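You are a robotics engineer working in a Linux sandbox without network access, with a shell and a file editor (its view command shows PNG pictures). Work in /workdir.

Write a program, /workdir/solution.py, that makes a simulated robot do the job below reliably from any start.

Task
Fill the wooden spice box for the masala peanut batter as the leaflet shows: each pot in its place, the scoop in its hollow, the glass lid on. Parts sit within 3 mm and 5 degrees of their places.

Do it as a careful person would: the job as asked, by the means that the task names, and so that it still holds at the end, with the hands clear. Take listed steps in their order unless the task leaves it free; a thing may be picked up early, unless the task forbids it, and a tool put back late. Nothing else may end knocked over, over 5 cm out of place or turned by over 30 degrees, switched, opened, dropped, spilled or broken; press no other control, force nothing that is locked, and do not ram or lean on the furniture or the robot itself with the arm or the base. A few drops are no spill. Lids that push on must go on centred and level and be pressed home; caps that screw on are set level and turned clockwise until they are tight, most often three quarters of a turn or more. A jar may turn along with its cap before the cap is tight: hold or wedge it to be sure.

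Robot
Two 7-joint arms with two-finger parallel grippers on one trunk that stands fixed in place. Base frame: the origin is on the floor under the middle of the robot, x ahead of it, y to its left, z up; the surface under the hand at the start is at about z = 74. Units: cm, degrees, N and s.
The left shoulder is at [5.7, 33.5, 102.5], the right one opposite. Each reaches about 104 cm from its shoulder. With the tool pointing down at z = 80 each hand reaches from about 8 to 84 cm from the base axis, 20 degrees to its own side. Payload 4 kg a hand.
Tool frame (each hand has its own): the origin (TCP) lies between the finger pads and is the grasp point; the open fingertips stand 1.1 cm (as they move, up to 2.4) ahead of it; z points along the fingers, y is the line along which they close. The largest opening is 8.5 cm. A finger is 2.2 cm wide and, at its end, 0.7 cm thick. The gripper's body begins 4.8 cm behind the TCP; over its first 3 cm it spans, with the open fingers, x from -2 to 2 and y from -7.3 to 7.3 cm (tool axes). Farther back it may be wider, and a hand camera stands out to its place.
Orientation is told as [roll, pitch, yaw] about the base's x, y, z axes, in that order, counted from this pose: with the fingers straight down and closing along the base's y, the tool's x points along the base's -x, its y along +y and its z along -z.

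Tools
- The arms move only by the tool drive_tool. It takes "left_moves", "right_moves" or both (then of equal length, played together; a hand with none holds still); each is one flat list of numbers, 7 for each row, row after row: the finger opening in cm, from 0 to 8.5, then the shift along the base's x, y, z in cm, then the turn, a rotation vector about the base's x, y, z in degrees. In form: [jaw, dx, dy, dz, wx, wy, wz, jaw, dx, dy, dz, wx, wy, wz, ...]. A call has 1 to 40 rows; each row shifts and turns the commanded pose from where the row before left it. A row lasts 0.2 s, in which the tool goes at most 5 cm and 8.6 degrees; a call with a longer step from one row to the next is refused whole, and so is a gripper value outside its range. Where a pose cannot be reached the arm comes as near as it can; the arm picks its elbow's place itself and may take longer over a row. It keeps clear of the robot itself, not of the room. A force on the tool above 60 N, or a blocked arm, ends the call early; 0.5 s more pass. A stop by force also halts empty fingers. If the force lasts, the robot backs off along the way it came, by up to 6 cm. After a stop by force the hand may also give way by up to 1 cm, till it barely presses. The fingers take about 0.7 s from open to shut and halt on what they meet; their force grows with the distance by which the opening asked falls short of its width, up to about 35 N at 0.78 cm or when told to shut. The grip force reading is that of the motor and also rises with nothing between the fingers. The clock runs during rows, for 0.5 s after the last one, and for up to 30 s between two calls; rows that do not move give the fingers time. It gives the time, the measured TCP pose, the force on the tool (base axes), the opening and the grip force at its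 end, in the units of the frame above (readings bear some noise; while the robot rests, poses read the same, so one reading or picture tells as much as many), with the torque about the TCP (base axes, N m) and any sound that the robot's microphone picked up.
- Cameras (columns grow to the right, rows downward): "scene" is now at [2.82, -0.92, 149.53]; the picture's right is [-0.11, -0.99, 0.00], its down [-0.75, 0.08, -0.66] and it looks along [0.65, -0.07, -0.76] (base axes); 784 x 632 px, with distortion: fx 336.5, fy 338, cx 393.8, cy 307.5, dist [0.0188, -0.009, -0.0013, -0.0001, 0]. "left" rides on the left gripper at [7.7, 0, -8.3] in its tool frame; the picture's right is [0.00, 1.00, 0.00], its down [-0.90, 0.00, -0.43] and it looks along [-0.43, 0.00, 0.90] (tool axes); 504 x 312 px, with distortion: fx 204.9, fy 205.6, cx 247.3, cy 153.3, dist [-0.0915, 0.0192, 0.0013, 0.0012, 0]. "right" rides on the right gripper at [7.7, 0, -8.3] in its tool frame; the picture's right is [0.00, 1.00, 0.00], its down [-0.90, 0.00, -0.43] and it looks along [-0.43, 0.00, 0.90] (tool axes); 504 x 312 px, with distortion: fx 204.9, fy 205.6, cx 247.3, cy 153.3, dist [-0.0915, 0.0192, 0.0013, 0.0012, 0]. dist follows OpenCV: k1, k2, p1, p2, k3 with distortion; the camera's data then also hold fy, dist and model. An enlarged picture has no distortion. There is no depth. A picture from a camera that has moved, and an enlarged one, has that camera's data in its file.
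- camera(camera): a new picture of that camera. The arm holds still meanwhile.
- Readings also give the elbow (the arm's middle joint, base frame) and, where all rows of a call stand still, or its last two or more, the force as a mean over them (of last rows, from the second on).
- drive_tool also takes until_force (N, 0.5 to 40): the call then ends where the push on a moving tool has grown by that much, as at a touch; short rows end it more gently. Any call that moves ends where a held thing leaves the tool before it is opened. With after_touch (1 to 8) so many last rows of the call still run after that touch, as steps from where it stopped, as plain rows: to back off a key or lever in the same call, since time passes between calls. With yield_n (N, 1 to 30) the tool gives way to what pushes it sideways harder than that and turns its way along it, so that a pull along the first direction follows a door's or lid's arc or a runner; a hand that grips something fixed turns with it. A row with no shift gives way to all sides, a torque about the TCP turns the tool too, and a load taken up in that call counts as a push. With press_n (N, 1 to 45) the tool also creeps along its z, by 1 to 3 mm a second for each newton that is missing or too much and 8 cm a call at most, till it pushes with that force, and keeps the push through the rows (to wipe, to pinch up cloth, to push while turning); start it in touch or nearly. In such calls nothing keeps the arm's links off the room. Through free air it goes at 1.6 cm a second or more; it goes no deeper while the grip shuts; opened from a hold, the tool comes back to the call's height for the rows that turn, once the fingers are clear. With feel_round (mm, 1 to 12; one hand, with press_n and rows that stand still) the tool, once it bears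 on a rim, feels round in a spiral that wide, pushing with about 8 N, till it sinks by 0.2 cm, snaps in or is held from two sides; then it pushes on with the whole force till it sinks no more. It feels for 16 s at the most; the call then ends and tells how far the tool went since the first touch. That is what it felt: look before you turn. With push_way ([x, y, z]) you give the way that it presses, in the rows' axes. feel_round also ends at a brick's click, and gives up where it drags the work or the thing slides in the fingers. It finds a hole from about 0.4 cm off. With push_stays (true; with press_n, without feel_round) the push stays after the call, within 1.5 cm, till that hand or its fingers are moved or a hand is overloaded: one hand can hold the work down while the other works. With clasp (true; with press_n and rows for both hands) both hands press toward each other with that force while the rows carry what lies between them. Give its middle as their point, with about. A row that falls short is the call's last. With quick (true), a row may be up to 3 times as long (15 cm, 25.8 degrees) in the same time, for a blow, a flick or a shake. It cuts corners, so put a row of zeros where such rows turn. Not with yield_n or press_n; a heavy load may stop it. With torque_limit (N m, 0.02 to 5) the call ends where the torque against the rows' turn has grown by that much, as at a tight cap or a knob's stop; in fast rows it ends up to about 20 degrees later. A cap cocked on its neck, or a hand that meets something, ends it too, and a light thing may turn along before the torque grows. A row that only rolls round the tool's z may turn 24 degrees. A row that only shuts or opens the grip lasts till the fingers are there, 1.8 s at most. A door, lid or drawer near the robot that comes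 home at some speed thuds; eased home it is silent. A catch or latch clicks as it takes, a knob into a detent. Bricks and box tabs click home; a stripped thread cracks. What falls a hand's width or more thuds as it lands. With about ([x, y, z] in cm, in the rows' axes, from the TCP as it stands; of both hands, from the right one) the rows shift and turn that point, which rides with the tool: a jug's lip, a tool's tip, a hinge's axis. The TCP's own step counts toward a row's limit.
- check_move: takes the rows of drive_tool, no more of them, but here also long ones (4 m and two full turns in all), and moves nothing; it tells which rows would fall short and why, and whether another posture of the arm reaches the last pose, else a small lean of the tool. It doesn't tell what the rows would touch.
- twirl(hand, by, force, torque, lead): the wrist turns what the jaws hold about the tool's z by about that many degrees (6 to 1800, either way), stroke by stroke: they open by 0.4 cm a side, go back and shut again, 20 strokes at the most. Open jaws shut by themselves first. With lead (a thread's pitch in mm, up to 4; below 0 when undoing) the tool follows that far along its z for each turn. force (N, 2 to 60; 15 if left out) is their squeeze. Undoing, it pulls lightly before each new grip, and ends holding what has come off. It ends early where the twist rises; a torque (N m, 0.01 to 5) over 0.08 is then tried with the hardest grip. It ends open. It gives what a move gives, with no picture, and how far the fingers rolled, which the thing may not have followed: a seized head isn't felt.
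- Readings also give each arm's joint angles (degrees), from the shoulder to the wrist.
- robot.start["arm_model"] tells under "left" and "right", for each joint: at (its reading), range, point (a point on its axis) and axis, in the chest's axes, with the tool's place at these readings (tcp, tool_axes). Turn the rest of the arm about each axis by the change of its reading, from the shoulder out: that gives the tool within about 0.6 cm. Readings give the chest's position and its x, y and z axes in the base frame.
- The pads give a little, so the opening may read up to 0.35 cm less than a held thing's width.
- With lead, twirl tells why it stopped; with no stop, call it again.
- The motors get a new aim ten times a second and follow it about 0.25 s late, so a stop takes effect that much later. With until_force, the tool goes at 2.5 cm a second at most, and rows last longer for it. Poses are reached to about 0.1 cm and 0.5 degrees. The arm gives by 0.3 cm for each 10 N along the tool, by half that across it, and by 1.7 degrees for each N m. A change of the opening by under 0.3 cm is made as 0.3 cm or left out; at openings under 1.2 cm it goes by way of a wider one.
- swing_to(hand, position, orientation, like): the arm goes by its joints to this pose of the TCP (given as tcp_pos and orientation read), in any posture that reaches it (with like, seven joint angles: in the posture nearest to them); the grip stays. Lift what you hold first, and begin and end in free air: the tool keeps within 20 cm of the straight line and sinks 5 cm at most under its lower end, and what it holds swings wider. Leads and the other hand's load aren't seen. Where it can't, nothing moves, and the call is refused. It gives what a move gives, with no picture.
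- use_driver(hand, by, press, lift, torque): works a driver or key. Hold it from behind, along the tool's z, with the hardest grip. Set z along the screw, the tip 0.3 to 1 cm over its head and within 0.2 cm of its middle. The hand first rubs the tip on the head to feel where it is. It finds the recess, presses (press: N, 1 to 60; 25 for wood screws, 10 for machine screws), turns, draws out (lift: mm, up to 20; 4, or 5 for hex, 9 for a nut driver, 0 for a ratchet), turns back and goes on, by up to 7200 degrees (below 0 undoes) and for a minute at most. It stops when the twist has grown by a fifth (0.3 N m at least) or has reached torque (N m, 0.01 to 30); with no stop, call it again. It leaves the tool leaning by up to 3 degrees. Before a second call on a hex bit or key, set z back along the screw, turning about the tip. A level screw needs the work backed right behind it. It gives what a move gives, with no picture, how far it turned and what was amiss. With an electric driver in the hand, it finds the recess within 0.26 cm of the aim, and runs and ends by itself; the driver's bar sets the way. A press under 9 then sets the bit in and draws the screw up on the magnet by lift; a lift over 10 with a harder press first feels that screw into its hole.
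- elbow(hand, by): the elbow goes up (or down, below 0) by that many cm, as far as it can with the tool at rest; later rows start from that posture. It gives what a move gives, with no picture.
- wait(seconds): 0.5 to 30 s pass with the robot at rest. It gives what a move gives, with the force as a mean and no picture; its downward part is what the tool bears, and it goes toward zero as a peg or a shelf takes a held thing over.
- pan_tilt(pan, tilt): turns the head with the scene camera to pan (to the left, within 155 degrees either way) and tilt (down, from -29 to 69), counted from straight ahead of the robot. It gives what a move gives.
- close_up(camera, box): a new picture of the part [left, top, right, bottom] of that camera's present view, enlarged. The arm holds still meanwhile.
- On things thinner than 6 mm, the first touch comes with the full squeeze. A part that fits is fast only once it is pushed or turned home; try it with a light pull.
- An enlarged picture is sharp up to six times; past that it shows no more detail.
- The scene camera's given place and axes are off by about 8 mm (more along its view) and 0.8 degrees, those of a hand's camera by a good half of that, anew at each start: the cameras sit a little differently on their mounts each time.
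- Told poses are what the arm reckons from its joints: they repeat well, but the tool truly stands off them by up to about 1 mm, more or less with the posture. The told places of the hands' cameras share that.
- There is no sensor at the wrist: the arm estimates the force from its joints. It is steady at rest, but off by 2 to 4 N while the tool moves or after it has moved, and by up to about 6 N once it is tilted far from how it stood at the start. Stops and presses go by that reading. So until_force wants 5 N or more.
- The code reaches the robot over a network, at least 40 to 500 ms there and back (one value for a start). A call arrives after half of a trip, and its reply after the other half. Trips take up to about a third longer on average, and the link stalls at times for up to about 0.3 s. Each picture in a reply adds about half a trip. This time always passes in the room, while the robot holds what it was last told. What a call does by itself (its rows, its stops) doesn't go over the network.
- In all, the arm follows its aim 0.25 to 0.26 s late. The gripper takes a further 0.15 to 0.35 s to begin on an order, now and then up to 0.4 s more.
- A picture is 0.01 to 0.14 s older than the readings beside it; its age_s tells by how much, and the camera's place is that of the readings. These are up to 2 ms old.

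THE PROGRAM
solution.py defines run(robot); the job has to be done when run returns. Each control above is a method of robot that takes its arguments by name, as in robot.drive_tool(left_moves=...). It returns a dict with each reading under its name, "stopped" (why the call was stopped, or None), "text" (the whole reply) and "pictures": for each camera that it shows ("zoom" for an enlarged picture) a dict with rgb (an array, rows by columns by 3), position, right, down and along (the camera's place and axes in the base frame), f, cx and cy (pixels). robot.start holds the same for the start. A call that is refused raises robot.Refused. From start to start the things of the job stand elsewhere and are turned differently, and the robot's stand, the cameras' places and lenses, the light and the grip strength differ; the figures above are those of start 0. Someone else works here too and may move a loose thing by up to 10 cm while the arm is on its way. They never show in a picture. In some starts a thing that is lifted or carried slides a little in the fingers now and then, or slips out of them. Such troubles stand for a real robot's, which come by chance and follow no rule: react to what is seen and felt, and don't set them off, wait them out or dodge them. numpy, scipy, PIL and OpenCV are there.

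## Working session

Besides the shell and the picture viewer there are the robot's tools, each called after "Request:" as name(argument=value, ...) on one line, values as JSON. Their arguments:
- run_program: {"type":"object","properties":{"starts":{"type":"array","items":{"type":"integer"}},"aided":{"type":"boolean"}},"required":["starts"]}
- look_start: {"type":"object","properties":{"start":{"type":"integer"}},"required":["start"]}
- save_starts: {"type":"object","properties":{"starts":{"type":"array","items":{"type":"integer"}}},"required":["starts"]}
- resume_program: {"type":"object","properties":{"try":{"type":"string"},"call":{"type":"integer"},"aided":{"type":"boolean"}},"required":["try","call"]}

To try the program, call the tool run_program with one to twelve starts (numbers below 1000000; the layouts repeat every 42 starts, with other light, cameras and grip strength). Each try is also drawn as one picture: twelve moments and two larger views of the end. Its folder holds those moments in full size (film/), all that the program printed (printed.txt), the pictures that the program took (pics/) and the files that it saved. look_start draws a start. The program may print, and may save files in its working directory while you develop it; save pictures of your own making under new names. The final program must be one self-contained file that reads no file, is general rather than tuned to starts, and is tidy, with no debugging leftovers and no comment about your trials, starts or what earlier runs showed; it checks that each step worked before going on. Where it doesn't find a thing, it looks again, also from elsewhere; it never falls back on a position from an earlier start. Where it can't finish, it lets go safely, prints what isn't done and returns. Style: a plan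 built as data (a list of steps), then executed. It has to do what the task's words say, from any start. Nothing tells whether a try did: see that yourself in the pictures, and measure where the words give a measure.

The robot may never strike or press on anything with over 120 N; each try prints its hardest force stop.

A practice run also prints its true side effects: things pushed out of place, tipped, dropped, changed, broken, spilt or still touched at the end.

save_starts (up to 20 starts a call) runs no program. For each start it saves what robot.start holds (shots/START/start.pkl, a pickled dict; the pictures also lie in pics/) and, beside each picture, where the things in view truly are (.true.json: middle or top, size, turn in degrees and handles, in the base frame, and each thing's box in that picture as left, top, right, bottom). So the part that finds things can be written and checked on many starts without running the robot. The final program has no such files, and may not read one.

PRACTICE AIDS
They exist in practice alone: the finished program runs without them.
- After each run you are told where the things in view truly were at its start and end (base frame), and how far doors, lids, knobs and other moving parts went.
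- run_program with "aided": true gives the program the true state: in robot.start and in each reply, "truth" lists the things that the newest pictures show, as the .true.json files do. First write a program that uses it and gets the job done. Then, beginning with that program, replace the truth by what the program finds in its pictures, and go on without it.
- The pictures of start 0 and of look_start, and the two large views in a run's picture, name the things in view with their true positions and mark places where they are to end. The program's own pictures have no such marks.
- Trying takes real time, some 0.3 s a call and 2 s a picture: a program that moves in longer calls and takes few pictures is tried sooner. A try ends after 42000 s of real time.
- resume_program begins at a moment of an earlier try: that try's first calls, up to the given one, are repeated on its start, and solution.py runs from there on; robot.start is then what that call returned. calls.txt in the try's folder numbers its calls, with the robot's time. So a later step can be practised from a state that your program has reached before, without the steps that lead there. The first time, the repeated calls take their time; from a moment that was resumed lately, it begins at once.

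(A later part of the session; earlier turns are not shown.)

```bash
cd /workdir/dev && cat src/25_colour.py src/30_view.py src/40_models.py
```

```text
# ---------------------------------------------------------------- colours

# Pictures are balanced so that the table has this colour.
TABLE_RGB = np.array([112.0, 130.0, 125.0])
# Hue, saturation, their spreads on the colour disc, then brightness and its spread as a log.
TONES = {
    "table": (163, 0.15, 0.035, 0.05, 0.48, 0.4),
    "tray": (36, 0.41, 0.025, 0.06, 0.60, 0.4),
    "wood": (24, 0.55, 0.03, 0.08, 0.42, 0.55),
    "brass": (44, 0.56, 0.03, 0.06, 0.70, 0.4),
    "scoop": (9, 0.58, 0.035, 0.08, 0.34, 0.4),
    "red": (3, 0.77, 0.04, 0.08, 0.52, 0.4),
    "white": (40, 0.06, 0.035, 0.07, 0.72, 0.3),
    "green": (122, 0.52, 0.12, 0.13, 0.38, 0.5),
    "blue": (223, 0.60, 0.07, 0.17, 0.45, 0.5),
    "yellow": (46, 0.83, 0.05, 0.10, 0.68, 0.45),
    "black": (30, 0.08, 0.05, 0.13, 0.18, 0.35),
    "pink": (342, 0.40, 0.06, 0.07, 0.64, 0.45),
    "purple": (277, 0.50, 0.09, 0.14, 0.38, 0.5),
    "orange": (23, 0.83, 0.04, 0.08, 0.66, 0.35),
}


def tone_tables():
    """For each tone, how likely each of 64 x 64 x 64 colours is to be that one."""
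    levels = (np.arange(64, dtype=np.float32) + 0.5) / 64
    cube = np.stack(np.meshgrid(levels, levels, levels, indexing="ij"), -1).reshape(1, -1, 3)
    hue, saturation, value = cv2.cvtColor(cube, cv2.COLOR_RGB2HSV)[0].T
    grain = (0.004 / value) ** 2
    odds = {}
    for name, (its_hue, its_saturation, across, along, its_value, spread) in TONES.items():
        turn = np.radians(hue - its_hue)
        across, along = across ** 2 + grain, along ** 2 + grain
        far = ((saturation * np.sin(turn)) ** 2 / across + (saturation * np.cos(turn) - its_saturation) ** 2 / along
               + (np.log(value / its_value) / spread) ** 2)
        odds[name] = np.exp(-0.5 * far) / np.sqrt(across * along) / spread
    total = sum(odds.values()) + 0.3
    return {name: (share / total).astype(np.float32).reshape(64, 64, 64) for name, share in odds.items()}


TONE_TABLES = tone_tables()


def likeness(colours, tone):
    index = (colours * 64 / np.maximum(colours.max(-1, keepdims=True) + 1, 256)).astype(int)
    return TONE_TABLES[tone][index[..., 0], index[..., 1], index[..., 2]]


def exposure(rgb):
    """How much brighter than usual the table is in a balanced picture."""
    colours = cv2.resize(rgb, None, fx=0.125, fy=0.125, interpolation=cv2.INTER_AREA) / TABLE_RGB
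    table = (np.ptp(colours, axis=2) < 0.07 * colours.mean(2)) & (colours.mean(2) > 0.45)
    return np.median(colours[table]) if table.mean() > 0.05 else 1.0


# ---------------------------------------------------------------- pictures

class View:
    """A picture with its camera. mount corrects the told pose, gain the colours; cover blocks the sight."""

    def __init__(self, picture, mount=np.eye(4), gain=1.0, cover=()):
        axes = np.stack([picture["right"], picture["down"], picture["along"]], 1)
        self.told = frame(picture["position"], axes)
        self.pose = self.told @ mount
        self.focal = np.array([picture["f"], picture.get("fy", picture["f"])])
        self.centre = np.array([picture["cx"], picture["cy"]]) - 0.5
        self.dist = np.array(picture.get("dist", np.zeros(5)), float)
        self.rgb = (picture["rgb"] * gain).astype(np.float32)
        self.rgb /= exposure(self.rgb)
        self.size = np.array(self.rgb.shape[1::-1])
        self.cover = list(cover)
        self.tones = {}

    @property
    def eye(self):
        return self.pose[:3, 3]

    def project(self, points, pose=None):
        pose = self.pose if pose is None else pose
        local = (np.asarray(points, float) - pose[:3, 3]) @ pose[:3, :3]
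        depth = np.maximum(local[..., 2], 0.5)
        x, y = local[..., 0] / depth, local[..., 1] / depth
        k1, k2, p1, p2, _ = self.dist
        r2 = np.minimum(x * x + y * y, 4.0)
        radial = 1 + k1 * r2 + k2 * r2 * r2
        bent = np.stack([x * radial + 2 * p1 * x * y + p2 * (r2 + 2 * x * x),
                         y * radial + p1 * (r2 + 2 * y * y) + 2 * p2 * x * y], -1)
        return bent * self.focal + self.centre

    def scale(self, points):
        """Pixels per cm at the points."""
        return self.focal[0] / np.maximum((points - self.eye) @ self.pose[:3, 2], 0.5)

    def inside(self, pixels, margin=1.0):
        return ((pixels >= margin) & (pixels <= self.size - 1 - margin)).all(-1)

    def sees(self, points, blocks=()):
        return (self.inside(self.project(points)) & ~hidden(self.eye, points, self.cover, -0.15)
                & ~hidden(self.eye, points, blocks, 0.1))

    def tone(self, name):
        """How much each pixel looks like that tone."""
        if name not in self.tones:
            self.tones[name] = cv2.GaussianBlur(likeness(self.rgb, name), (0, 0), 0.8)
        return self.tones[name]

    def sample(self, pixels, image=None):
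        image = self.rgb if image is None else image
        flat = pixels.reshape(-1, pixels.shape[-2], 2).astype(np.float32)
        values = cv2.remap(image, flat, None, cv2.INTER_LINEAR, borderMode=cv2.BORDER_REPLICATE)
        return values.reshape(pixels.shape[:-1] + image.shape[2:])


def white_balance(picture):
    """The gain that gives the table in this picture its usual colour."""
    view = View(picture)
    pixels = view.project(grid((48, 100), (-70, 70), 0.7, TABLE_Z))
    colours = view.sample(pixels[view.inside(pixels)][None], picture["rgb"])[0] + 1.0
    red, blue = np.log(colours[:, [0, 2]] / colours[:, [1]]).T
    table = (red < -0.02) & (red > -0.4) & (blue > -0.2) & (blue < 0.12) & (colours[:, 1] > 70)
    return TABLE_RGB / np.median(colours[table], 0) if table.sum() > 100 else np.ones(3)


# ---------------------------------------------------------------- the parts' outlines

# An outline is a function of the eye's place that gives short straight pieces, all in the part's
# frame: their ends, the way out of the surface they bound, and that surface's tone or sort.
Edges = namedtuple("Edges", "ends out sort")
# A convex body: the hull of the points, rounded off by the radius.
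Body = namedtuple("Body", "points radius tone")


def pieces(start, end, out, sort, length=1.0, trim=0.15):
    span = np.linalg.norm(end - start)
    trim = min(trim / span, 0.1)
    cuts = np.linspace(trim, 1 - trim, max(1, round(span / length)) + 1)[:, None] * (end - start) + start
    return [(ends, out, sort) for ends in zip(cuts, cuts[1:])]


def rectangle(middle, half, z, way, sort, length):
    """The four sides of a level rectangle; way is 1 if they face outward and -1 if inward."""
    listed = []
    for sx, sy in ((1, 0), (0, 1), (-1, 0), (0, -1)):
        centre = np.array([middle[0] + sx * half[0], middle[1] + sy * half[1], z])
        along = np.array([-sy * half[0], sx * half[1], 0])
        listed += pieces(centre - along, centre + along, way * np.array([sx, sy, 0.0]), sort, length, 0.25)
    return listed


def edges_of(listed):
    return Edges(*(np.array(column) for column in zip(*listed)))


def some(edges, keep):
    return Edges(*(column[keep] for column in edges))


def joined(*several):
    return Edges(*(np.concatenate(columns) for columns in zip(*several)))


def silhouette(bodies, eye, length=1.0):
    """The outline that several convex bodies have together."""
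    cloud = np.vstack([body.points for body in bodies])
    ahead = unit(np.clip(eye, cloud.min(0), cloud.max(0)) - eye)
    across = np.linalg.svd(ahead[None])[2][1:].T

    def flat(points):
        return (100 * (points - eye) @ across / ((points - eye) @ ahead[:, None] + 0.01)).astype(np.float32)

    rings = [body.points[cv2.convexHull(flat(body.points), returnPoints=False)[:, 0]] for body in bodies]
    listed = []
    for body, ring in zip(bodies, rings):
        others = [flat(other) for other in rings if other is not ring]
        for start, end in zip(ring, np.roll(ring, -1, 0)):
            out = unit(np.cross(end - start, start - eye))
            out *= np.sign(out @ (start - body.points.mean(0)))
            span, seen = np.linalg.norm(end - start), np.linalg.norm(np.cross(end - start, unit(start - eye)))
            if seen < 0.3:
                continue
            for piece in pieces(start + body.radius * out, end + body.radius * out, out, body.tone,
                                length * span / seen):
                beside = flat(np.mean(piece[0], 0)).tolist()
                if all(cv2.pointPolygonTest(other, beside, False) < 0 for other in others):
                    listed.append(piece)
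    return edges_of(listed)


def cuboid(half, low, high, radius, tone):
    return Body(CORNERS * (np.array([*half, (high - low) / 2]) - radius) + (0, 0, (low + high) / 2), radius, tone)


def cone(x, foot, top, low, high, radius, tone):
    turns = np.radians(np.arange(0, 360, 22.5))
    return Body(np.array([(x + (outer - radius) * np.cos(turn), (outer - radius) * np.sin(turn), z) for turn in turns
                          for outer, z in ((foot, low + radius), (top, high - radius))]), radius, tone)


BOX_RIMS = edges_of(rectangle((HOLLOW_MIDDLE, 0), HOLLOW_HALF, BOX_TOP, -1, "rim", 2.0) + [
    piece for row, column in itertools.product((-1, 0, 1), repeat=2) for piece in rectangle(
        (CELL_MIDDLE + row * CELL_PITCH, column * CELL_PITCH), (CELL_HALF, CELL_HALF), BOX_TOP, -1, "rim", 2.5)])
BOX_BODY = Body(np.vstack([cuboid(BOX_HALF, 0, LEDGE, 0, "wood").points,
                           cuboid(BLOCK_HALF, LEDGE, BOX_TOP, 0, "wood").points]), 0.0, "wood")
SCOOP_BODIES = [cone(BOWL_AT, 0.85, BOWL_RADIUS, 0, SCOOP_HEIGHT, 0.1, "scoop"),
                Body(np.array([(x, side * half, z) for x, half in ((-3.2, 0.1), (SCOOP_HALF - 0.35, 0.32))
                               for side in (-1, 1) for z in (0.35, SCOOP_HEIGHT - 0.35)]), 0.35, "scoop")]
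KNOB_BODY = cone(0, KNOB_RADIUS, KNOB_RADIUS, KNOB_TOP - 1.2, KNOB_TOP, 0.25, "brass")
LID_FOOT = edges_of(rectangle((0, 0), np.array(BOX_HALF) - LID_WALL, 0.0, -1, "wood", 2.5))


def box_outline(eye):
    return joined(BOX_RIMS, silhouette([BOX_BODY], eye, 3.0))


def lid_outline(eye):
    """Its outer edges, its knob, and through the glass the lower edges of the far walls."""
    middle = LID_FOOT.ends.mean(1)
    through = middle + (eye - middle) * LID_RIM / eye[2]
    open_to_view = (np.abs(through[:, :2]) < np.array(BOX_HALF) - LID_WALL - 0.3).all(1)
    return joined(silhouette([cuboid(BOX_HALF, 0, LID_RIM, 0, "wood")], eye, 2.5), some(LID_FOOT, open_to_view),
                  silhouette([KNOB_BODY], eye))


def scoop_outline(eye):
    return silhouette(SCOOP_BODIES, eye)


def pot_outline(colour, eye):
    """Its silhouette, less the sides that are seen so flat that they mirror their surroundings."""
    edges = silhouette([cuboid((POT_HALF, POT_HALF), 0, POT_HEIGHT, POT_ROUND, colour)], eye, 0.8)
    middle = edges.ends.mean(1) - (0, 0, POT_HEIGHT / 2)
    facing = unit(eye - edges.ends.mean(1)) * np.sign(middle)
    on_side = np.abs(middle) > np.array([POT_HALF, POT_HALF, POT_HEIGHT / 2]) - POT_ROUND - 0.05
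    return some(edges, ~(on_side & (facing > 0) & (facing < 0.2)).any(1))


def spice_outline(colour, eye):
    """Where a pot's wall meets or hides the spice."""
    listed = []
    for out in np.array([(1.0, 0, 0), (0, 1, 0), (-1, 0, 0), (0, -1, 0)]):
        centre = SPICE_HALF * out + (0, 0, POT_HEIGHT - POT_ROUND if eye @ out > SPICE_HALF else SPICE_HEIGHT)
        along = np.cross((0, 0, 1.8), out)
        listed += pieces(centre - along, centre + along, -out, "salt" if colour == "white" else "spice", 0.9)
    return edges_of(listed)


def held_outline(name, eye):
    """What can be made out of a part in the fingers; these are as black as the black pot and shade it."""
    if name in ("scoop", "lid"):
        return outline_of(name)(eye)
    edges = joined(pot_outline(name, eye), spice_outline(name, eye))
    clear = np.where(edges.sort == "spice", edges.out[:, 0] < 0.5, np.abs(edges.out[:, 1]) < 0.5)
    return some(edges, clear | (name != "black"))


def outline_of(name):
    return {"box": box_outline, "lid": lid_outline, "scoop": scoop_outline}.get(name, partial(pot_outline, name))


def assembly(parts):
    """The outline of several parts, given by name with their poses in one frame."""
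    def outline(eye):
        found = []
        for name, pose in parts.items():
            ends, out, sort = outline_of(name)(apply(inverse(pose), eye))
            edges = Edges(apply(pose, ends), out @ pose[:3, :3].T, sort)
            found.append(some(edges, ~hidden(eye, edges.ends.mean(1), blocks_of(parts, name), 0.1)))
        return joined(*found)
    return outline
```

```bash
cd /workdir/dev && cat src/45_fit.py src/50_find.py src/55_fallen.py; cat tail.py chaos.py
```

```text
# ---------------------------------------------------------------- fitting an outline to edges

Matches = namedtuple("Matches", "view points pixels normals scale tried")
Fit = namedtuple("Fit", "pose mount support count")
# How far a part's three shifts and three turns may be off.
FLAT = (3, 3, 0.002, 0.002, 0.002, 20)
LEVEL = (3, 3, 0.6, 0.002, 0.002, 20)
LOOSE = (1, 1, 1, 5, 5, 10)
ANY_HEIGHT = (3, 3, 3, 0.002, 0.002, 20)
ANY_WAY = (3, 3, 3, 20, 20, 20)


def slope(profiles):
    """The change across an edge, along the second axis of the sampled profiles."""
    return gaussian_filter1d(profiles, 3, axis=1, order=1) * 7.5


def spice_strength(colours):
    """The profiles end on the spice; a change counts only if the spice's tint lasts from there on."""
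    light = np.log(colours + 10)
    tint = gaussian_filter1d(light - light.mean(2, keepdims=True), 2, axis=1)
    unlike = np.linalg.norm(tint - tint[:, -8:].mean(1, keepdims=True), axis=2)
    lasts = np.exp(-(np.maximum.accumulate(unlike[:, ::-1], axis=1)[:, ::-1] / 0.07) ** 2)
    change = slope(light)
    shade = change.mean(2)
    contrast = np.hypot(np.linalg.norm(change - shade[..., None], axis=2), 0.2 * shade)
    return contrast / 0.03 * np.roll(lasts, -8, 1)


def edge_strength(colours, sort):
    """How much each place on the profiles looks like an edge of that sort; 1 is the least that counts."""
    if sort == "spice":
        return spice_strength(colours)
    light = (colours + 20) ** 1.3
    change = slope(light) / (1.3 * light.mean(1, keepdims=True))
    if sort == "salt":
        return -change[..., 1] / 0.05
    if sort == "rim":
        return -change[..., 0] / 0.05 * ((colours[..., 0] > 1.08 * colours[..., 1]).all(1))[:, None]
    shade = change.mean(2)
    contrast = np.hypot(np.linalg.norm(change - shade[..., None], axis=2), 0.4 * shade)
    alike = likeness(colours, sort)
    most = maximum_filter1d(alike, 9, axis=1)
    inner, outer = np.roll(most, 4, 1), np.roll(most, -11, 1)
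    return contrast / 0.03 * np.clip(gaussian_filter1d(inner - outer, 1, axis=1) * 2, 0, 1)


def match_edges(view, pose, outline, reach, blocks=()):
    """Look across each visible piece of the outline for its edge in the picture."""
    edges = outline(apply(inverse(pose), view.eye))
    ends = apply(pose, edges.ends)
    middle = ends.mean(1)
    keep = view.sees(ends[:, 0], blocks) & view.sees(ends[:, 1], blocks) & view.sees(middle, blocks)
    if not keep.any():
        return Matches(view, *(np.zeros((0, n)) for n in (3, 2, 2)), np.zeros(0), 0)
    edges, ends, middle = some(edges, keep), ends[keep], middle[keep]
    pixels, centre, scale = view.project(ends), view.project(middle), view.scale(middle)
    normal = unit(pixels[:, 1] - pixels[:, 0])[:, ::-1] * (1, -1)
    outward = view.project(middle + 0.1 * edges.out @ pose[:3, :3].T) - centre
    normal *= np.where((normal * outward).sum(1) < 0, -1, 1)[:, None]
    step = max(0.8 / np.median(scale), reach / 10, 0.03) / 3
    count = int(np.ceil(max(reach, 0.9 * ("spice" in edges.sort)) / step)) + 14
    offsets = np.arange(-count, count + 1) * step
    line = pixels[:, :1] + np.linspace(0, 1, 10)[:, None] * (pixels[:, 1:] - pixels[:, :1])
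    across = (offsets * scale[:, None])[..., None] * normal[:, None]
    colours = view.sample(line[:, :, None] + across[:, None]).mean(1)
    strength = np.zeros(colours.shape[:2])
    for sort in set(edges.sort):
        strength[edges.sort == sort] = edge_strength(colours[edges.sort == sort], sort)
    peak = (strength[:, 1:-1] > strength[:, :-2]) & (strength[:, 1:-1] >= strength[:, 2:]) & (strength[:, 1:-1] > 1)
    near = np.exp(-0.5 * (offsets[1:-1] / reach) ** 2) * (np.abs(offsets[1:-1]) <= reach)
    merit = np.log1p(np.abs(strength[:, 1:-1])) * peak * near
    rows, best = np.arange(len(merit)), merit.argmax(1) + 1
    before, at, after = (strength[rows, best + k] for k in (-1, 0, 1))
    shift = offsets[best] + step * np.clip(0.5 * (after - before) / (2 * at - before - after + 1e-9), -0.5, 0.5)
    found = merit.max(1) > 0
    return Matches(view, edges.ends.mean(1)[found], (centre + (shift * scale)[:, None] * normal)[found],
                   normal[found], scale[found], len(found))


def misfit(matches, pose, camera=None):
    seen = matches.view.project(apply(pose, matches.points), camera)
    return ((seen - matches.pixels) * matches.normals).sum(1) / matches.scale


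def fit(views, outline, pose, freedom=FLAT, reaches=(0.5, 0.25, 0.12), blocks=(), mount_freedom=()):
    """Move the pose, and if it is free the camera on its mount, until the outline lies on the edges.

    support is the share of the visible outline that has an edge within 0.6 mm or a pixel.
    """
    spread = np.array([*freedom, *mount_freedom], float)
    cameras, views = [view.pose for view in views], [copy(view) for view in views]
    x = np.zeros(len(spread))

    def unpack(x):
        return pose @ nudge(x[:6] * spread[:6]), nudge(x[6:] * spread[6:]) if mount_freedom else np.eye(4)

    def errors(x):
        moved, mount = unpack(x)
        return np.concatenate([misfit(m, moved, camera @ mount) for m, camera in zip(matches, cameras)])

    def residuals(x):
        error = errors(x) / (reach / 3)
        return np.concatenate([np.sign(error) * np.sqrt(np.log1p(error ** 2)), x])

    for reach in reaches:
        matches = [match_edges(view, unpack(x)[0], outline, reach, blocks) for view in views]
        x = least_squares(residuals, x, method="lm", max_nfev=200).x
        for view, camera in zip(views, cameras):
            view.pose = camera @ unpack(x)[1]
    close = np.abs(errors(x)) < np.maximum(0.06, 1 / np.concatenate([m.scale for m in matches]))
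    return Fit(*unpack(x), close.sum() / max(1, sum(m.tried for m in matches)), int(close.sum()))


# ---------------------------------------------------------------- finding a part

# The patch of colour that gives a part away: its tone, its height over the part's foot and its width.
# Then how far the part's middle may lie from that patch, groups of turns to try, and the merit that proves it.
Clue = namedtuple("Clue", "tone height width span yaws proof")
CLUES = {
    "box": Clue("wood", BOX_TOP, 19, 6.3, np.arange(-45, 315, 3.0).reshape(4, -1), 1.1),
    "lid": Clue("brass", KNOB_TOP - 0.5, 2, 2.0, np.arange(-45, 135, 3.0).reshape(2, -1), 0.8),
    "scoop": Clue("scoop", 0.7, 5, 5.0, np.arange(0, 360, 6.0).reshape(2, -1), 1.3),
    "pot": Clue(None, 3.0, 5, 3.5, np.arange(0, 90, 7.5).reshape(1, -1), 1.0),
}
TABLE_X, TABLE_Y = (47, 89), (-85, 85)
LOOSE_Z = TABLE_Z + TRAY_FLOOR / 2
# merit adds up how well the colours and how well the edges agree, each from 0 to 1.
Sighting = namedtuple("Sighting", "pose merit")


def kind_of(name):
    return name if name in CLUES else "pot"


def patches(view, name, area, z, count=3):
    """Where in the area the picture has most of the part's colour."""
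    clue = CLUES[kind_of(name)]
    low, high = np.transpose(area)
    margin = clue.width * (2 if name == "white" else 0.5)
    spots = grid(*np.transpose([low - margin, high + margin]), 0.5, z + clue.height)
    alike = view.sample(view.project(spots), view.tone(clue.tone or name))
    alike *= view.sees(spots.reshape(-1, 3)).reshape(alike.shape)
    share = cv2.blur(alike, (2 * clue.width + 1,) * 2, borderType=cv2.BORDER_CONSTANT)
    if name == "white":
        share -= cv2.morphologyEx(share, cv2.MORPH_OPEN, np.ones((2 * clue.width + 3,) * 2, np.uint8))
    share *= ((spots[..., :2] >= low) & (spots[..., :2] <= high)).all(2)
    least = max(0.06, 0.25 * share.max()) if name != "box" else max(0.2, 0.75 * share.max())
    for _ in range(count):
        best = np.unravel_index(share.argmax(), share.shape)
        if share[best] < least:
            return
        yield np.array([*spots[best][:2], z])
        share[np.linalg.norm(spots - spots[best], axis=2) < max(5, clue.width)] = 0


def parting(view, edges, pose, shifts):
    """For each shift of the pose, how many of the edges part their own colour from the others."""
    total = np.zeros(len(shifts))
    for sort in sorted(set(edges.sort)):
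        ends, out, _ = some(edges, edges.sort == sort)
        # The leaflet is white too, but it is wide.
        offsets = (-0.25, 0.4, 1.5, 3.0, 4.5) if sort == "white" else (-0.25, 0.4)
        inner, *outer = (view.project(apply(pose, ends.mean(1) + by * out) + shifts[:, None]) for by in offsets)
        if sort == "rim":
            bright, dark = (view.sample(pixels)[..., 0] + 20 for pixels in (inner, outer[0]))
            parted = np.tanh(3 * np.log(bright / dark)) * view.sample(inner, view.tone("wood"))
        else:
            parted = view.sample(inner, view.tone(sort)) - np.max([view.sample(p, view.tone(sort)) for p in outer], 0)
        total += (parted * (view.inside(inner) & view.inside(outer[0]))).sum(1)
    return total


def match_colours(view, outline, centre, span, yaws, step):
    """The pose near the centre at which the outline best parts the colours."""
    shifts = grid((-span, span), (-span, span), step, 0.0).reshape(-1, 3)
    scores = []
    for yaw in yaws:
        edges = outline(apply(inverse(upright(*centre, yaw)), view.eye))
        scores.append(parting(view, edges, upright(*centre, yaw), shifts) / len(edges.sort))
    turn, shift = np.unravel_index(np.argmax(scores), np.shape(scores))
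    return upright(*(centre + shifts[shift]), yaws[turn])


def search(view, name, outline, area, z):
    """Poses in the area at which the part may stand."""
    clue = CLUES[kind_of(name)]
    for centre, yaws in itertools.product(patches(view, name, area, z), clue.yaws):
        rough = match_colours(view, outline, centre, clue.span, yaws, 0.45)
        yield match_colours(view, outline, rough[:3, 3], 0.45,
                            yaw_of(rough) + np.linspace(-1, 1, 7) * (yaws[1] - yaws[0]), 0.15)


def floor_under(view, name, pose, blocks):
    """The height of the table or of a tray's floor, if the colours round the part's foot show one of them."""
    half = (SCOOP_HALF, 1.0) if name == "scoop" else (POT_HALF, POT_HALF)
    ring = apply(pose, edges_of(rectangle((0, 0), np.add(half, 0.5), 0.0, 1, "", 0.7)).ends.mean(1))
    pixels = view.project(ring[view.sees(ring, [*blocks, *part_blocks(name, pose)])])
    if len(pixels) < 4:
        return None
    table, tray, wood = (view.sample(pixels[None], view.tone(tone)).mean() for tone in ("table", "tray", "wood"))
    return None if abs(table - tray) < max(0.2, wood) else TABLE_Z + TRAY_FLOOR * (tray > table)


def sighting(views, name, outline, guess, blocks=(), freedom=LEVEL, reaches=(0.4, 0.25, 0.12)):
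    """Measure the part, starting from the guess."""
    found = fit(views, outline, guess, freedom, reaches, blocks)
    if freedom is LEVEL and lean_of(guess) < 1 and name not in ("box", "lid"):
        floor = floor_under(views[0], name, found.pose, blocks)
        if floor is not None and abs(floor - found.pose[2, 3]) < 2.0:
            ray = apply(found.pose, (0, 0, CLUES[kind_of(name)].height)) - views[0].eye
            standing = frame(ray * (floor - found.pose[2, 3]) / ray[2]) @ found.pose
            found = fit(views, outline, standing, FLAT, reaches, blocks)
    parted = weight = 0.0
    for view in views:
        edges = outline(apply(inverse(found.pose), view.eye))
        seen = view.sees(apply(found.pose, edges.ends.mean(1) + 0.2 * edges.out), blocks)
        parted += parting(view, some(edges, seen), found.pose, np.zeros((1, 3)))[0]
        weight += max(seen.sum(), len(seen) / 2, 1)
    within_reach = TABLE_X[0] < found.pose[0, 3] < TABLE_X[1]
    return Sighting(found.pose, within_reach * (parted / weight + found.support * min(1, found.count / 10)))


def proven(name, sightings, doubt=0.0):
    """The pose of the best sighting, if its merit proves it in spite of the doubt."""
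    best = max(sightings, key=lambda one: one.merit, default=None)
    return best.pose if best and best.merit - doubt >= CLUES[kind_of(name)].proof else None


def around(pose, span):
    """The area of the table within span of the pose."""
    return np.clip(pose[:2, 3:] + (-span, span), *np.transpose([TABLE_X, TABLE_Y])[:, :, None])


def locate(view, name, outline, last, span, blocks, doubt=0.0):
    """Measure a part that is where it was, or else stands within span of there."""
    seen = [sighting([view], name, outline, last, blocks)]
    if proven(name, seen, 0.6) is None:
        seen += [sighting([view], name, outline, guess, blocks)
                 for guess in search(view, name, outline, around(last, span), last[2, 3])]
    return proven(name, seen, doubt)


# ---------------------------------------------------------------- measuring a part that has fallen

def turned(height, angles):
    """Poses turned by rolls, pitches and yaws about a point at that height."""
    return [frame((0, 0, height), axes) @ frame((0, 0, -height))
            for axes in Rotation.from_euler("xyz", list(angles), degrees=True).as_matrix()]


# The ways in which a part can rest, as its pose in the frame that it would have if it stood upright there.
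LIES = {
    "pot": turned(POT_HEIGHT / 2, [(0, 0, 0), (90, 0, 0), (-90, 0, 0), (0, 90, 0), (0, -90, 0), (180, 0, 0)]),
    "scoop": turned(SCOOP_HEIGHT / 2, [(0, 0, 0), (90, 0, 0), (-90, 0, 0), (180, 0, 0)]),
    "lid": [np.eye(4)],
}
# The ways in which it may lean on other things.
LEANS = {
    "pot": turned(POT_HEIGHT / 2, itertools.product(range(-45, 45, 15), range(-45, 46, 15), range(-45, 45, 15))),
    "scoop": turned(SCOOP_HEIGHT / 2, itertools.product(range(-45, 91, 45), range(-30, 31, 10), (-8, 0, 8, 180))),
    "lid": turned(KNOB_TOP, itertools.product(range(-16, 17, 8), range(-16, 17, 8),
                                              [*range(-12, 13, 4), *range(78, 103, 4)])),
}


def label_signs(view, colour, pose):
    """The label runs round the upper part of a pot's walls."""
    total = 0.0
    for side in (0, 90, 180, 270):
        wall = pose @ upright(yaw=side)
        band = apply(wall, grid((3.5, 4.3), (-1.3, 1.3), 0.1, POT_HALF)[..., ::-1])
        facing, pixels = unit(view.eye - band.mean((0, 1))) @ wall[:3, 0], view.project(band)
        if facing > 0.3 and view.sees(band[::13, 4]).all() and view.sample(pixels, view.tone(colour)).mean() > 0.15:
            light = np.log(view.sample(pixels).mean(2) + 20)
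            total += facing * (min(np.abs(light[2:] - light[:-2]).mean(), 0.25) - 0.03) / 0.06
    return total


def opening_signs(view, pose):
    """A shadow runs round the spice in a pot's opening; a plain bottom shows none."""
    steps = []
    for side in (0, 90, 180, 270):
        band = apply(pose @ upright(yaw=side), grid((1.2, 2.1), (-1.3, 1.3), 0.05, POT_HEIGHT - 0.3))
        light = np.log(view.sample(view.project(band)).mean(0) + 20)
        steps.append(np.linalg.norm(light[4:] - light[:-4], axis=1).max())
    return np.clip((sorted(steps)[1] - 0.17) / 0.15, -0.7, 0.7)


def top_signs(view, name, pose):
    """How well a picture bears out that the part's top is where the pose has it; below zero it speaks against it."""
    facing = unit(view.eye - apply(pose, (0, 0, CLUES[kind_of(name)].height))) @ pose[:3, 2]
    if name == "lid":
        return 0.0
    if name == "scoop":
        spots = [(BOWL_AT, 0, SCOOP_HEIGHT)] + [(x, 0, SCOOP_HEIGHT / 2) for x in range(-2, 5)]
        bowl, *handle = view.sample(view.project(apply(pose, spots))[None])[0, :, 0] + 10
        return (facing > 0.5) * np.clip(np.log(np.median(handle) / bowl) / 0.25 - 1, -1, 1)
    return label_signs(view, name, pose) + (facing > 0.5) * opening_signs(view, pose)


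def locate_roughly(view, name, last, blocks):
    """The likeliest level pose of a part that has come down near the last one, on the table or on other things."""
    outline = outline_of(name)
    guesses = [guess for z in (0, 2.6, 5.2) for guess in search(view, name, outline, around(last, 14), LOOSE_Z + z)]
    best = max((sighting([view], name, outline, guess, blocks, FLAT) for guess in [levelled(last), *guesses]),
               key=lambda one: one.merit)
    return best.pose if best.merit > 0.2 else None


def locate_fallen(views, name, rough, eye, blocks):
    """Measure a part that was roughly seen from the eye; it may lean any way and lie on any side."""
    kind, outline = kind_of(name), outline_of(name)
    measure = partial(sighting, views, name, outline, blocks=blocks, freedom=ANY_WAY, reaches=(0.6, 0.4, 0.25, 0.12))
    ray = rough[:3, 3] - eye
    level = max((measure(frame(ray * by / ray[2]) @ rough, freedom=ANY_HEIGHT, reaches=(1.2, 0.8, 0.5, 0.25, 0.12))
                 for by in (-2.6, -1.3, 0, 1.3, 2.6)), key=lambda one: one.merit)
    shifts = np.array(list(itertools.product(range(-2, 3), repeat=3))) * (0.35, 0.35, 0.6)
    guesses = []
    for pose in (level.pose @ lean for lean in LEANS[kind]):
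        outlines = [outline(apply(inverse(pose), view.eye)) for view in views]
        scores = sum(parting(view, edges, pose, shifts) / len(edges.sort) for view, edges in zip(views, outlines))
        guesses.append((scores.max(), frame(shifts[scores.argmax()]) @ pose))
    guesses.sort(key=lambda guess: -guess[0])
    leaning = max([level] + [measure(pose) for _, pose in guesses[:8]], key=lambda one: one.merit)
    best = max((measure(leaning.pose @ lie) for lie in LIES[kind]),
               key=lambda one: one.merit + 0.2 * sum(top_signs(view, name, one.pose) for view in views))
    return proven(name, [best], -0.15)




# ---- development logging
LOG=[]; NOTES=[]
def _six(p): return np.round(np.concatenate([p[:3,3],Rotation.from_matrix(p[:3,:3]).as_rotvec(degrees=True)]),2).tolist()
def _where():
    import sys
    f=sys._getframe(2); out=[]; name=None
    while f:
        n=f.f_code.co_name
        if n in('persist',): name=f.f_locals['label']
        if n not in('f','look','enlarged','drive','run','_run','persist','attempt','<lambda>','<listcomp>','<genexpr>','<module>','_fit') and len(out)<3 and f.f_globals is globals(): out.append(n)
        f=f.f_back
    return name,'<'.join(out)
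class Rec:
    def __init__(s,robot): s.r=robot; s.start=robot.start; s.Refused=robot.Refused; s.truth={}; s.last=robot.start; s.n=0; s.elbow=0; s.job=None; s.note(robot.start,None,'start',{})
    def note(s,rep,name,tag,kw):
        for t in rep.get('truth',[]):
            n=t['name']; k=n.split()[0] if n.endswith('pot') else (n.replace(' ','_') if 'tray' in n else n.split()[-1])
            s.truth[k]=t
        if 'left_tcp_pos' in rep: s.last=rep; s.elbow=max(s.elbow,rep['left_elbow'][1])
        for c,p in rep.get('pictures',{}).items():
            q=dict(p); q['rgb']=cv2.imencode('.png',p['rgb'])[1]
            side=kw.get('camera',c); side=None if side=='scene' else side
            e=dict(tag=tag,name=name,cam=c,pic=q,side=side,call=s.n,truth=dict(s.truth),reading={k:v for k,v in s.last.items() if k not in('pictures','truth','text','arm_model')},mount=np.eye(4))
            if s.job:
                T=s.job.table; e.update(mount=T.arms[side=='right'].mount if side else T.head.mount,loose=dict(T.loose),seated=dict(T.seated),lies=dict(T.lies),hold=s.job.grasp and s.job.grasp.hold)
            LOG.append(e); NOTES.append(f'{s.n} PIC {len(LOG)-1} {c} {name} {tag}')
    def __getattr__(s,n):
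        def f(**kw):
            name,tag=_where(); s.n+=1
            try: rep=getattr(s.r,n)(**kw)
            except s.Refused as x: NOTES.append(f'{s.n} REFUSED {n} {x}'); raise
            s.note(rep,name,tag,kw)
            if n in('drive_tool','swing_to'):
                h=kw.get('hand') or ('left' if 'left_moves' in kw else 'right')
                extra=[l for l in rep['text'].split('\n') if not l.startswith(('clock','left_','right_','chest','head','stopped in')) and 'joints allow' not in l]
                NOTES.append(' '.join(map(str,(s.n,n[:5],h[0],len(kw.get(h+'_moves',[]))//7,tag,rep['clock'],rep[h+'_tcp_pos'],rep[h+'_orientation'],'E',rep[h+'_elbow'][1:],'w',rep[h+'_gripper_width'],rep[h+'_gripper_force'],'F',rep[h+'_force'],(rep['stopped'] or '')[:70],extra or ''))))
            elif n=='check_move' and 'fall short' in rep['text']: NOTES.append(f'{s.n} check {rep["text"][:200]}')
            return rep
        return f
_plain_fit=fit
def fit(views,outline,pose,*a,**k):
    r=_plain_fit(views,outline,pose,*a,**k); name,tag=_where()
    if not tag.startswith('sighting') and not (tag.startswith('measure_hold') and a[1][0]>.3): NOTES.append(f'      fit {getattr(outline,"args",[getattr(outline,"__name__","")])[0]} {tag} {_six(r.pose)} d{_six(inverse(pose)@r.pose)} {r.support:.2f} {r.count}')
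    return r
_plain_sighting=sighting
def sighting(view,name,*a,**k):
    r=_plain_sighting(view,name,*a,**k)
    if r.merit>.8 and k.get('freedom') is not ANY_WAY: NOTES.append(f'      merit {name} {r.merit:.2f} {_six(r.pose)}')
    return r
_run=run; _print=print
def print(*a): NOTES.append('PRINT '+' '.join(map(str,a))); _print(*a)
def run(robot):
    import pickle,traceback,sys,time
    rec=Rec(robot); init=Job.__init__; t=time.process_time()
    def hook(self,r): init(self,r); rec.job=self
    Job.__init__=hook
    try: _run(rec)
    except Exception: print(traceback.format_exc())
    _print('wall',rec.job.table.arms[0].wall,'elbow',rec.elbow,'leant',sum('leant' in n for n in NOTES),'calls',rec.n,'clock',rec.last['clock'],'cpu',round(time.process_time()-t),'feels',sum('feel<insert' in n for n in NOTES)-22,'aligns',sum('PIC' in n and ' align' in n for n in NOTES)-22)
    pickle.dump(LOG,open('log.pkl','wb')); open('notes.txt','w').write('\n'.join(NOTES))

# ---- development: drop every part once in mid-carry
import random
_insert=Job.insert; DROPPED=set()
def _chaos_insert(self,step):
    if step.name not in DROPPED:
        DROPPED.add(step.name)
        arm=self.grasp.arm; rnd=random.Random(hash((round(self.table.box[0,3]*100),len(DROPPED))))
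        place=seat(step)@upright(yaw=self.grasp.turn); high=CARRY_Z-(self.table.box@place)[2,3]
        goal=self.table.box@place@upright(0,0,high)@self.grasp.hold
        path=arm.path([goal],3.0,7.0)+[goal]*3
        k=rnd.randrange(0,len(path)-3); path=path[:k+3]
        rows=np.reshape(arm.moves(path)[arm.side+'_moves'],(-1,7)); rows[k:,0]=8.0
        arm.reading=arm.robot.drive_tool(**{arm.side+'_moves':rows.ravel().tolist()}); arm.aim=arm.pose
        arm.set_jaw(arm.jaw)
        raise Trouble(f'CHAOS row {k}')
    _insert(self,step)
Job.insert=_chaos_insert
_examine=Table.examine
def _ex(self,name):
    try: _examine(self,name)
    finally:
        t=self.head.robot.truth.get(name,{})
        _print('   examine',name,'true',t.get('centre'),t.get('yaw'),'tilt',t.get('tilt'),'| got',name in self.loose and (np.round(apply(self.loose[name],(0,0,{'scoop':.8,'lid':3.2}.get(name,2.5))),1).tolist(),round(yaw_of(self.loose[name])),round(lean_of(self.loose[name]@self.lies.get(name,np.eye(4)))),name in self.lies))
Table.examine=_ex
def _run(robot):
    job=Job(robot); job.persist("survey", job.table.survey, 3); bad=[]
    for step in PLAN:
        if not job.persist(step.name, partial(job.attempt, step), 5): bad.append(step.name)
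    job.persist("letting go", job.let_go, 3); job.persist("drawing back", job.table.clear_for, 3); print('bad',bad)

_ho=Job.hand_over
def _hand_over(self):
    r=_ho(self); print('   hand over',r); return r
Job.hand_over=_hand_over
```

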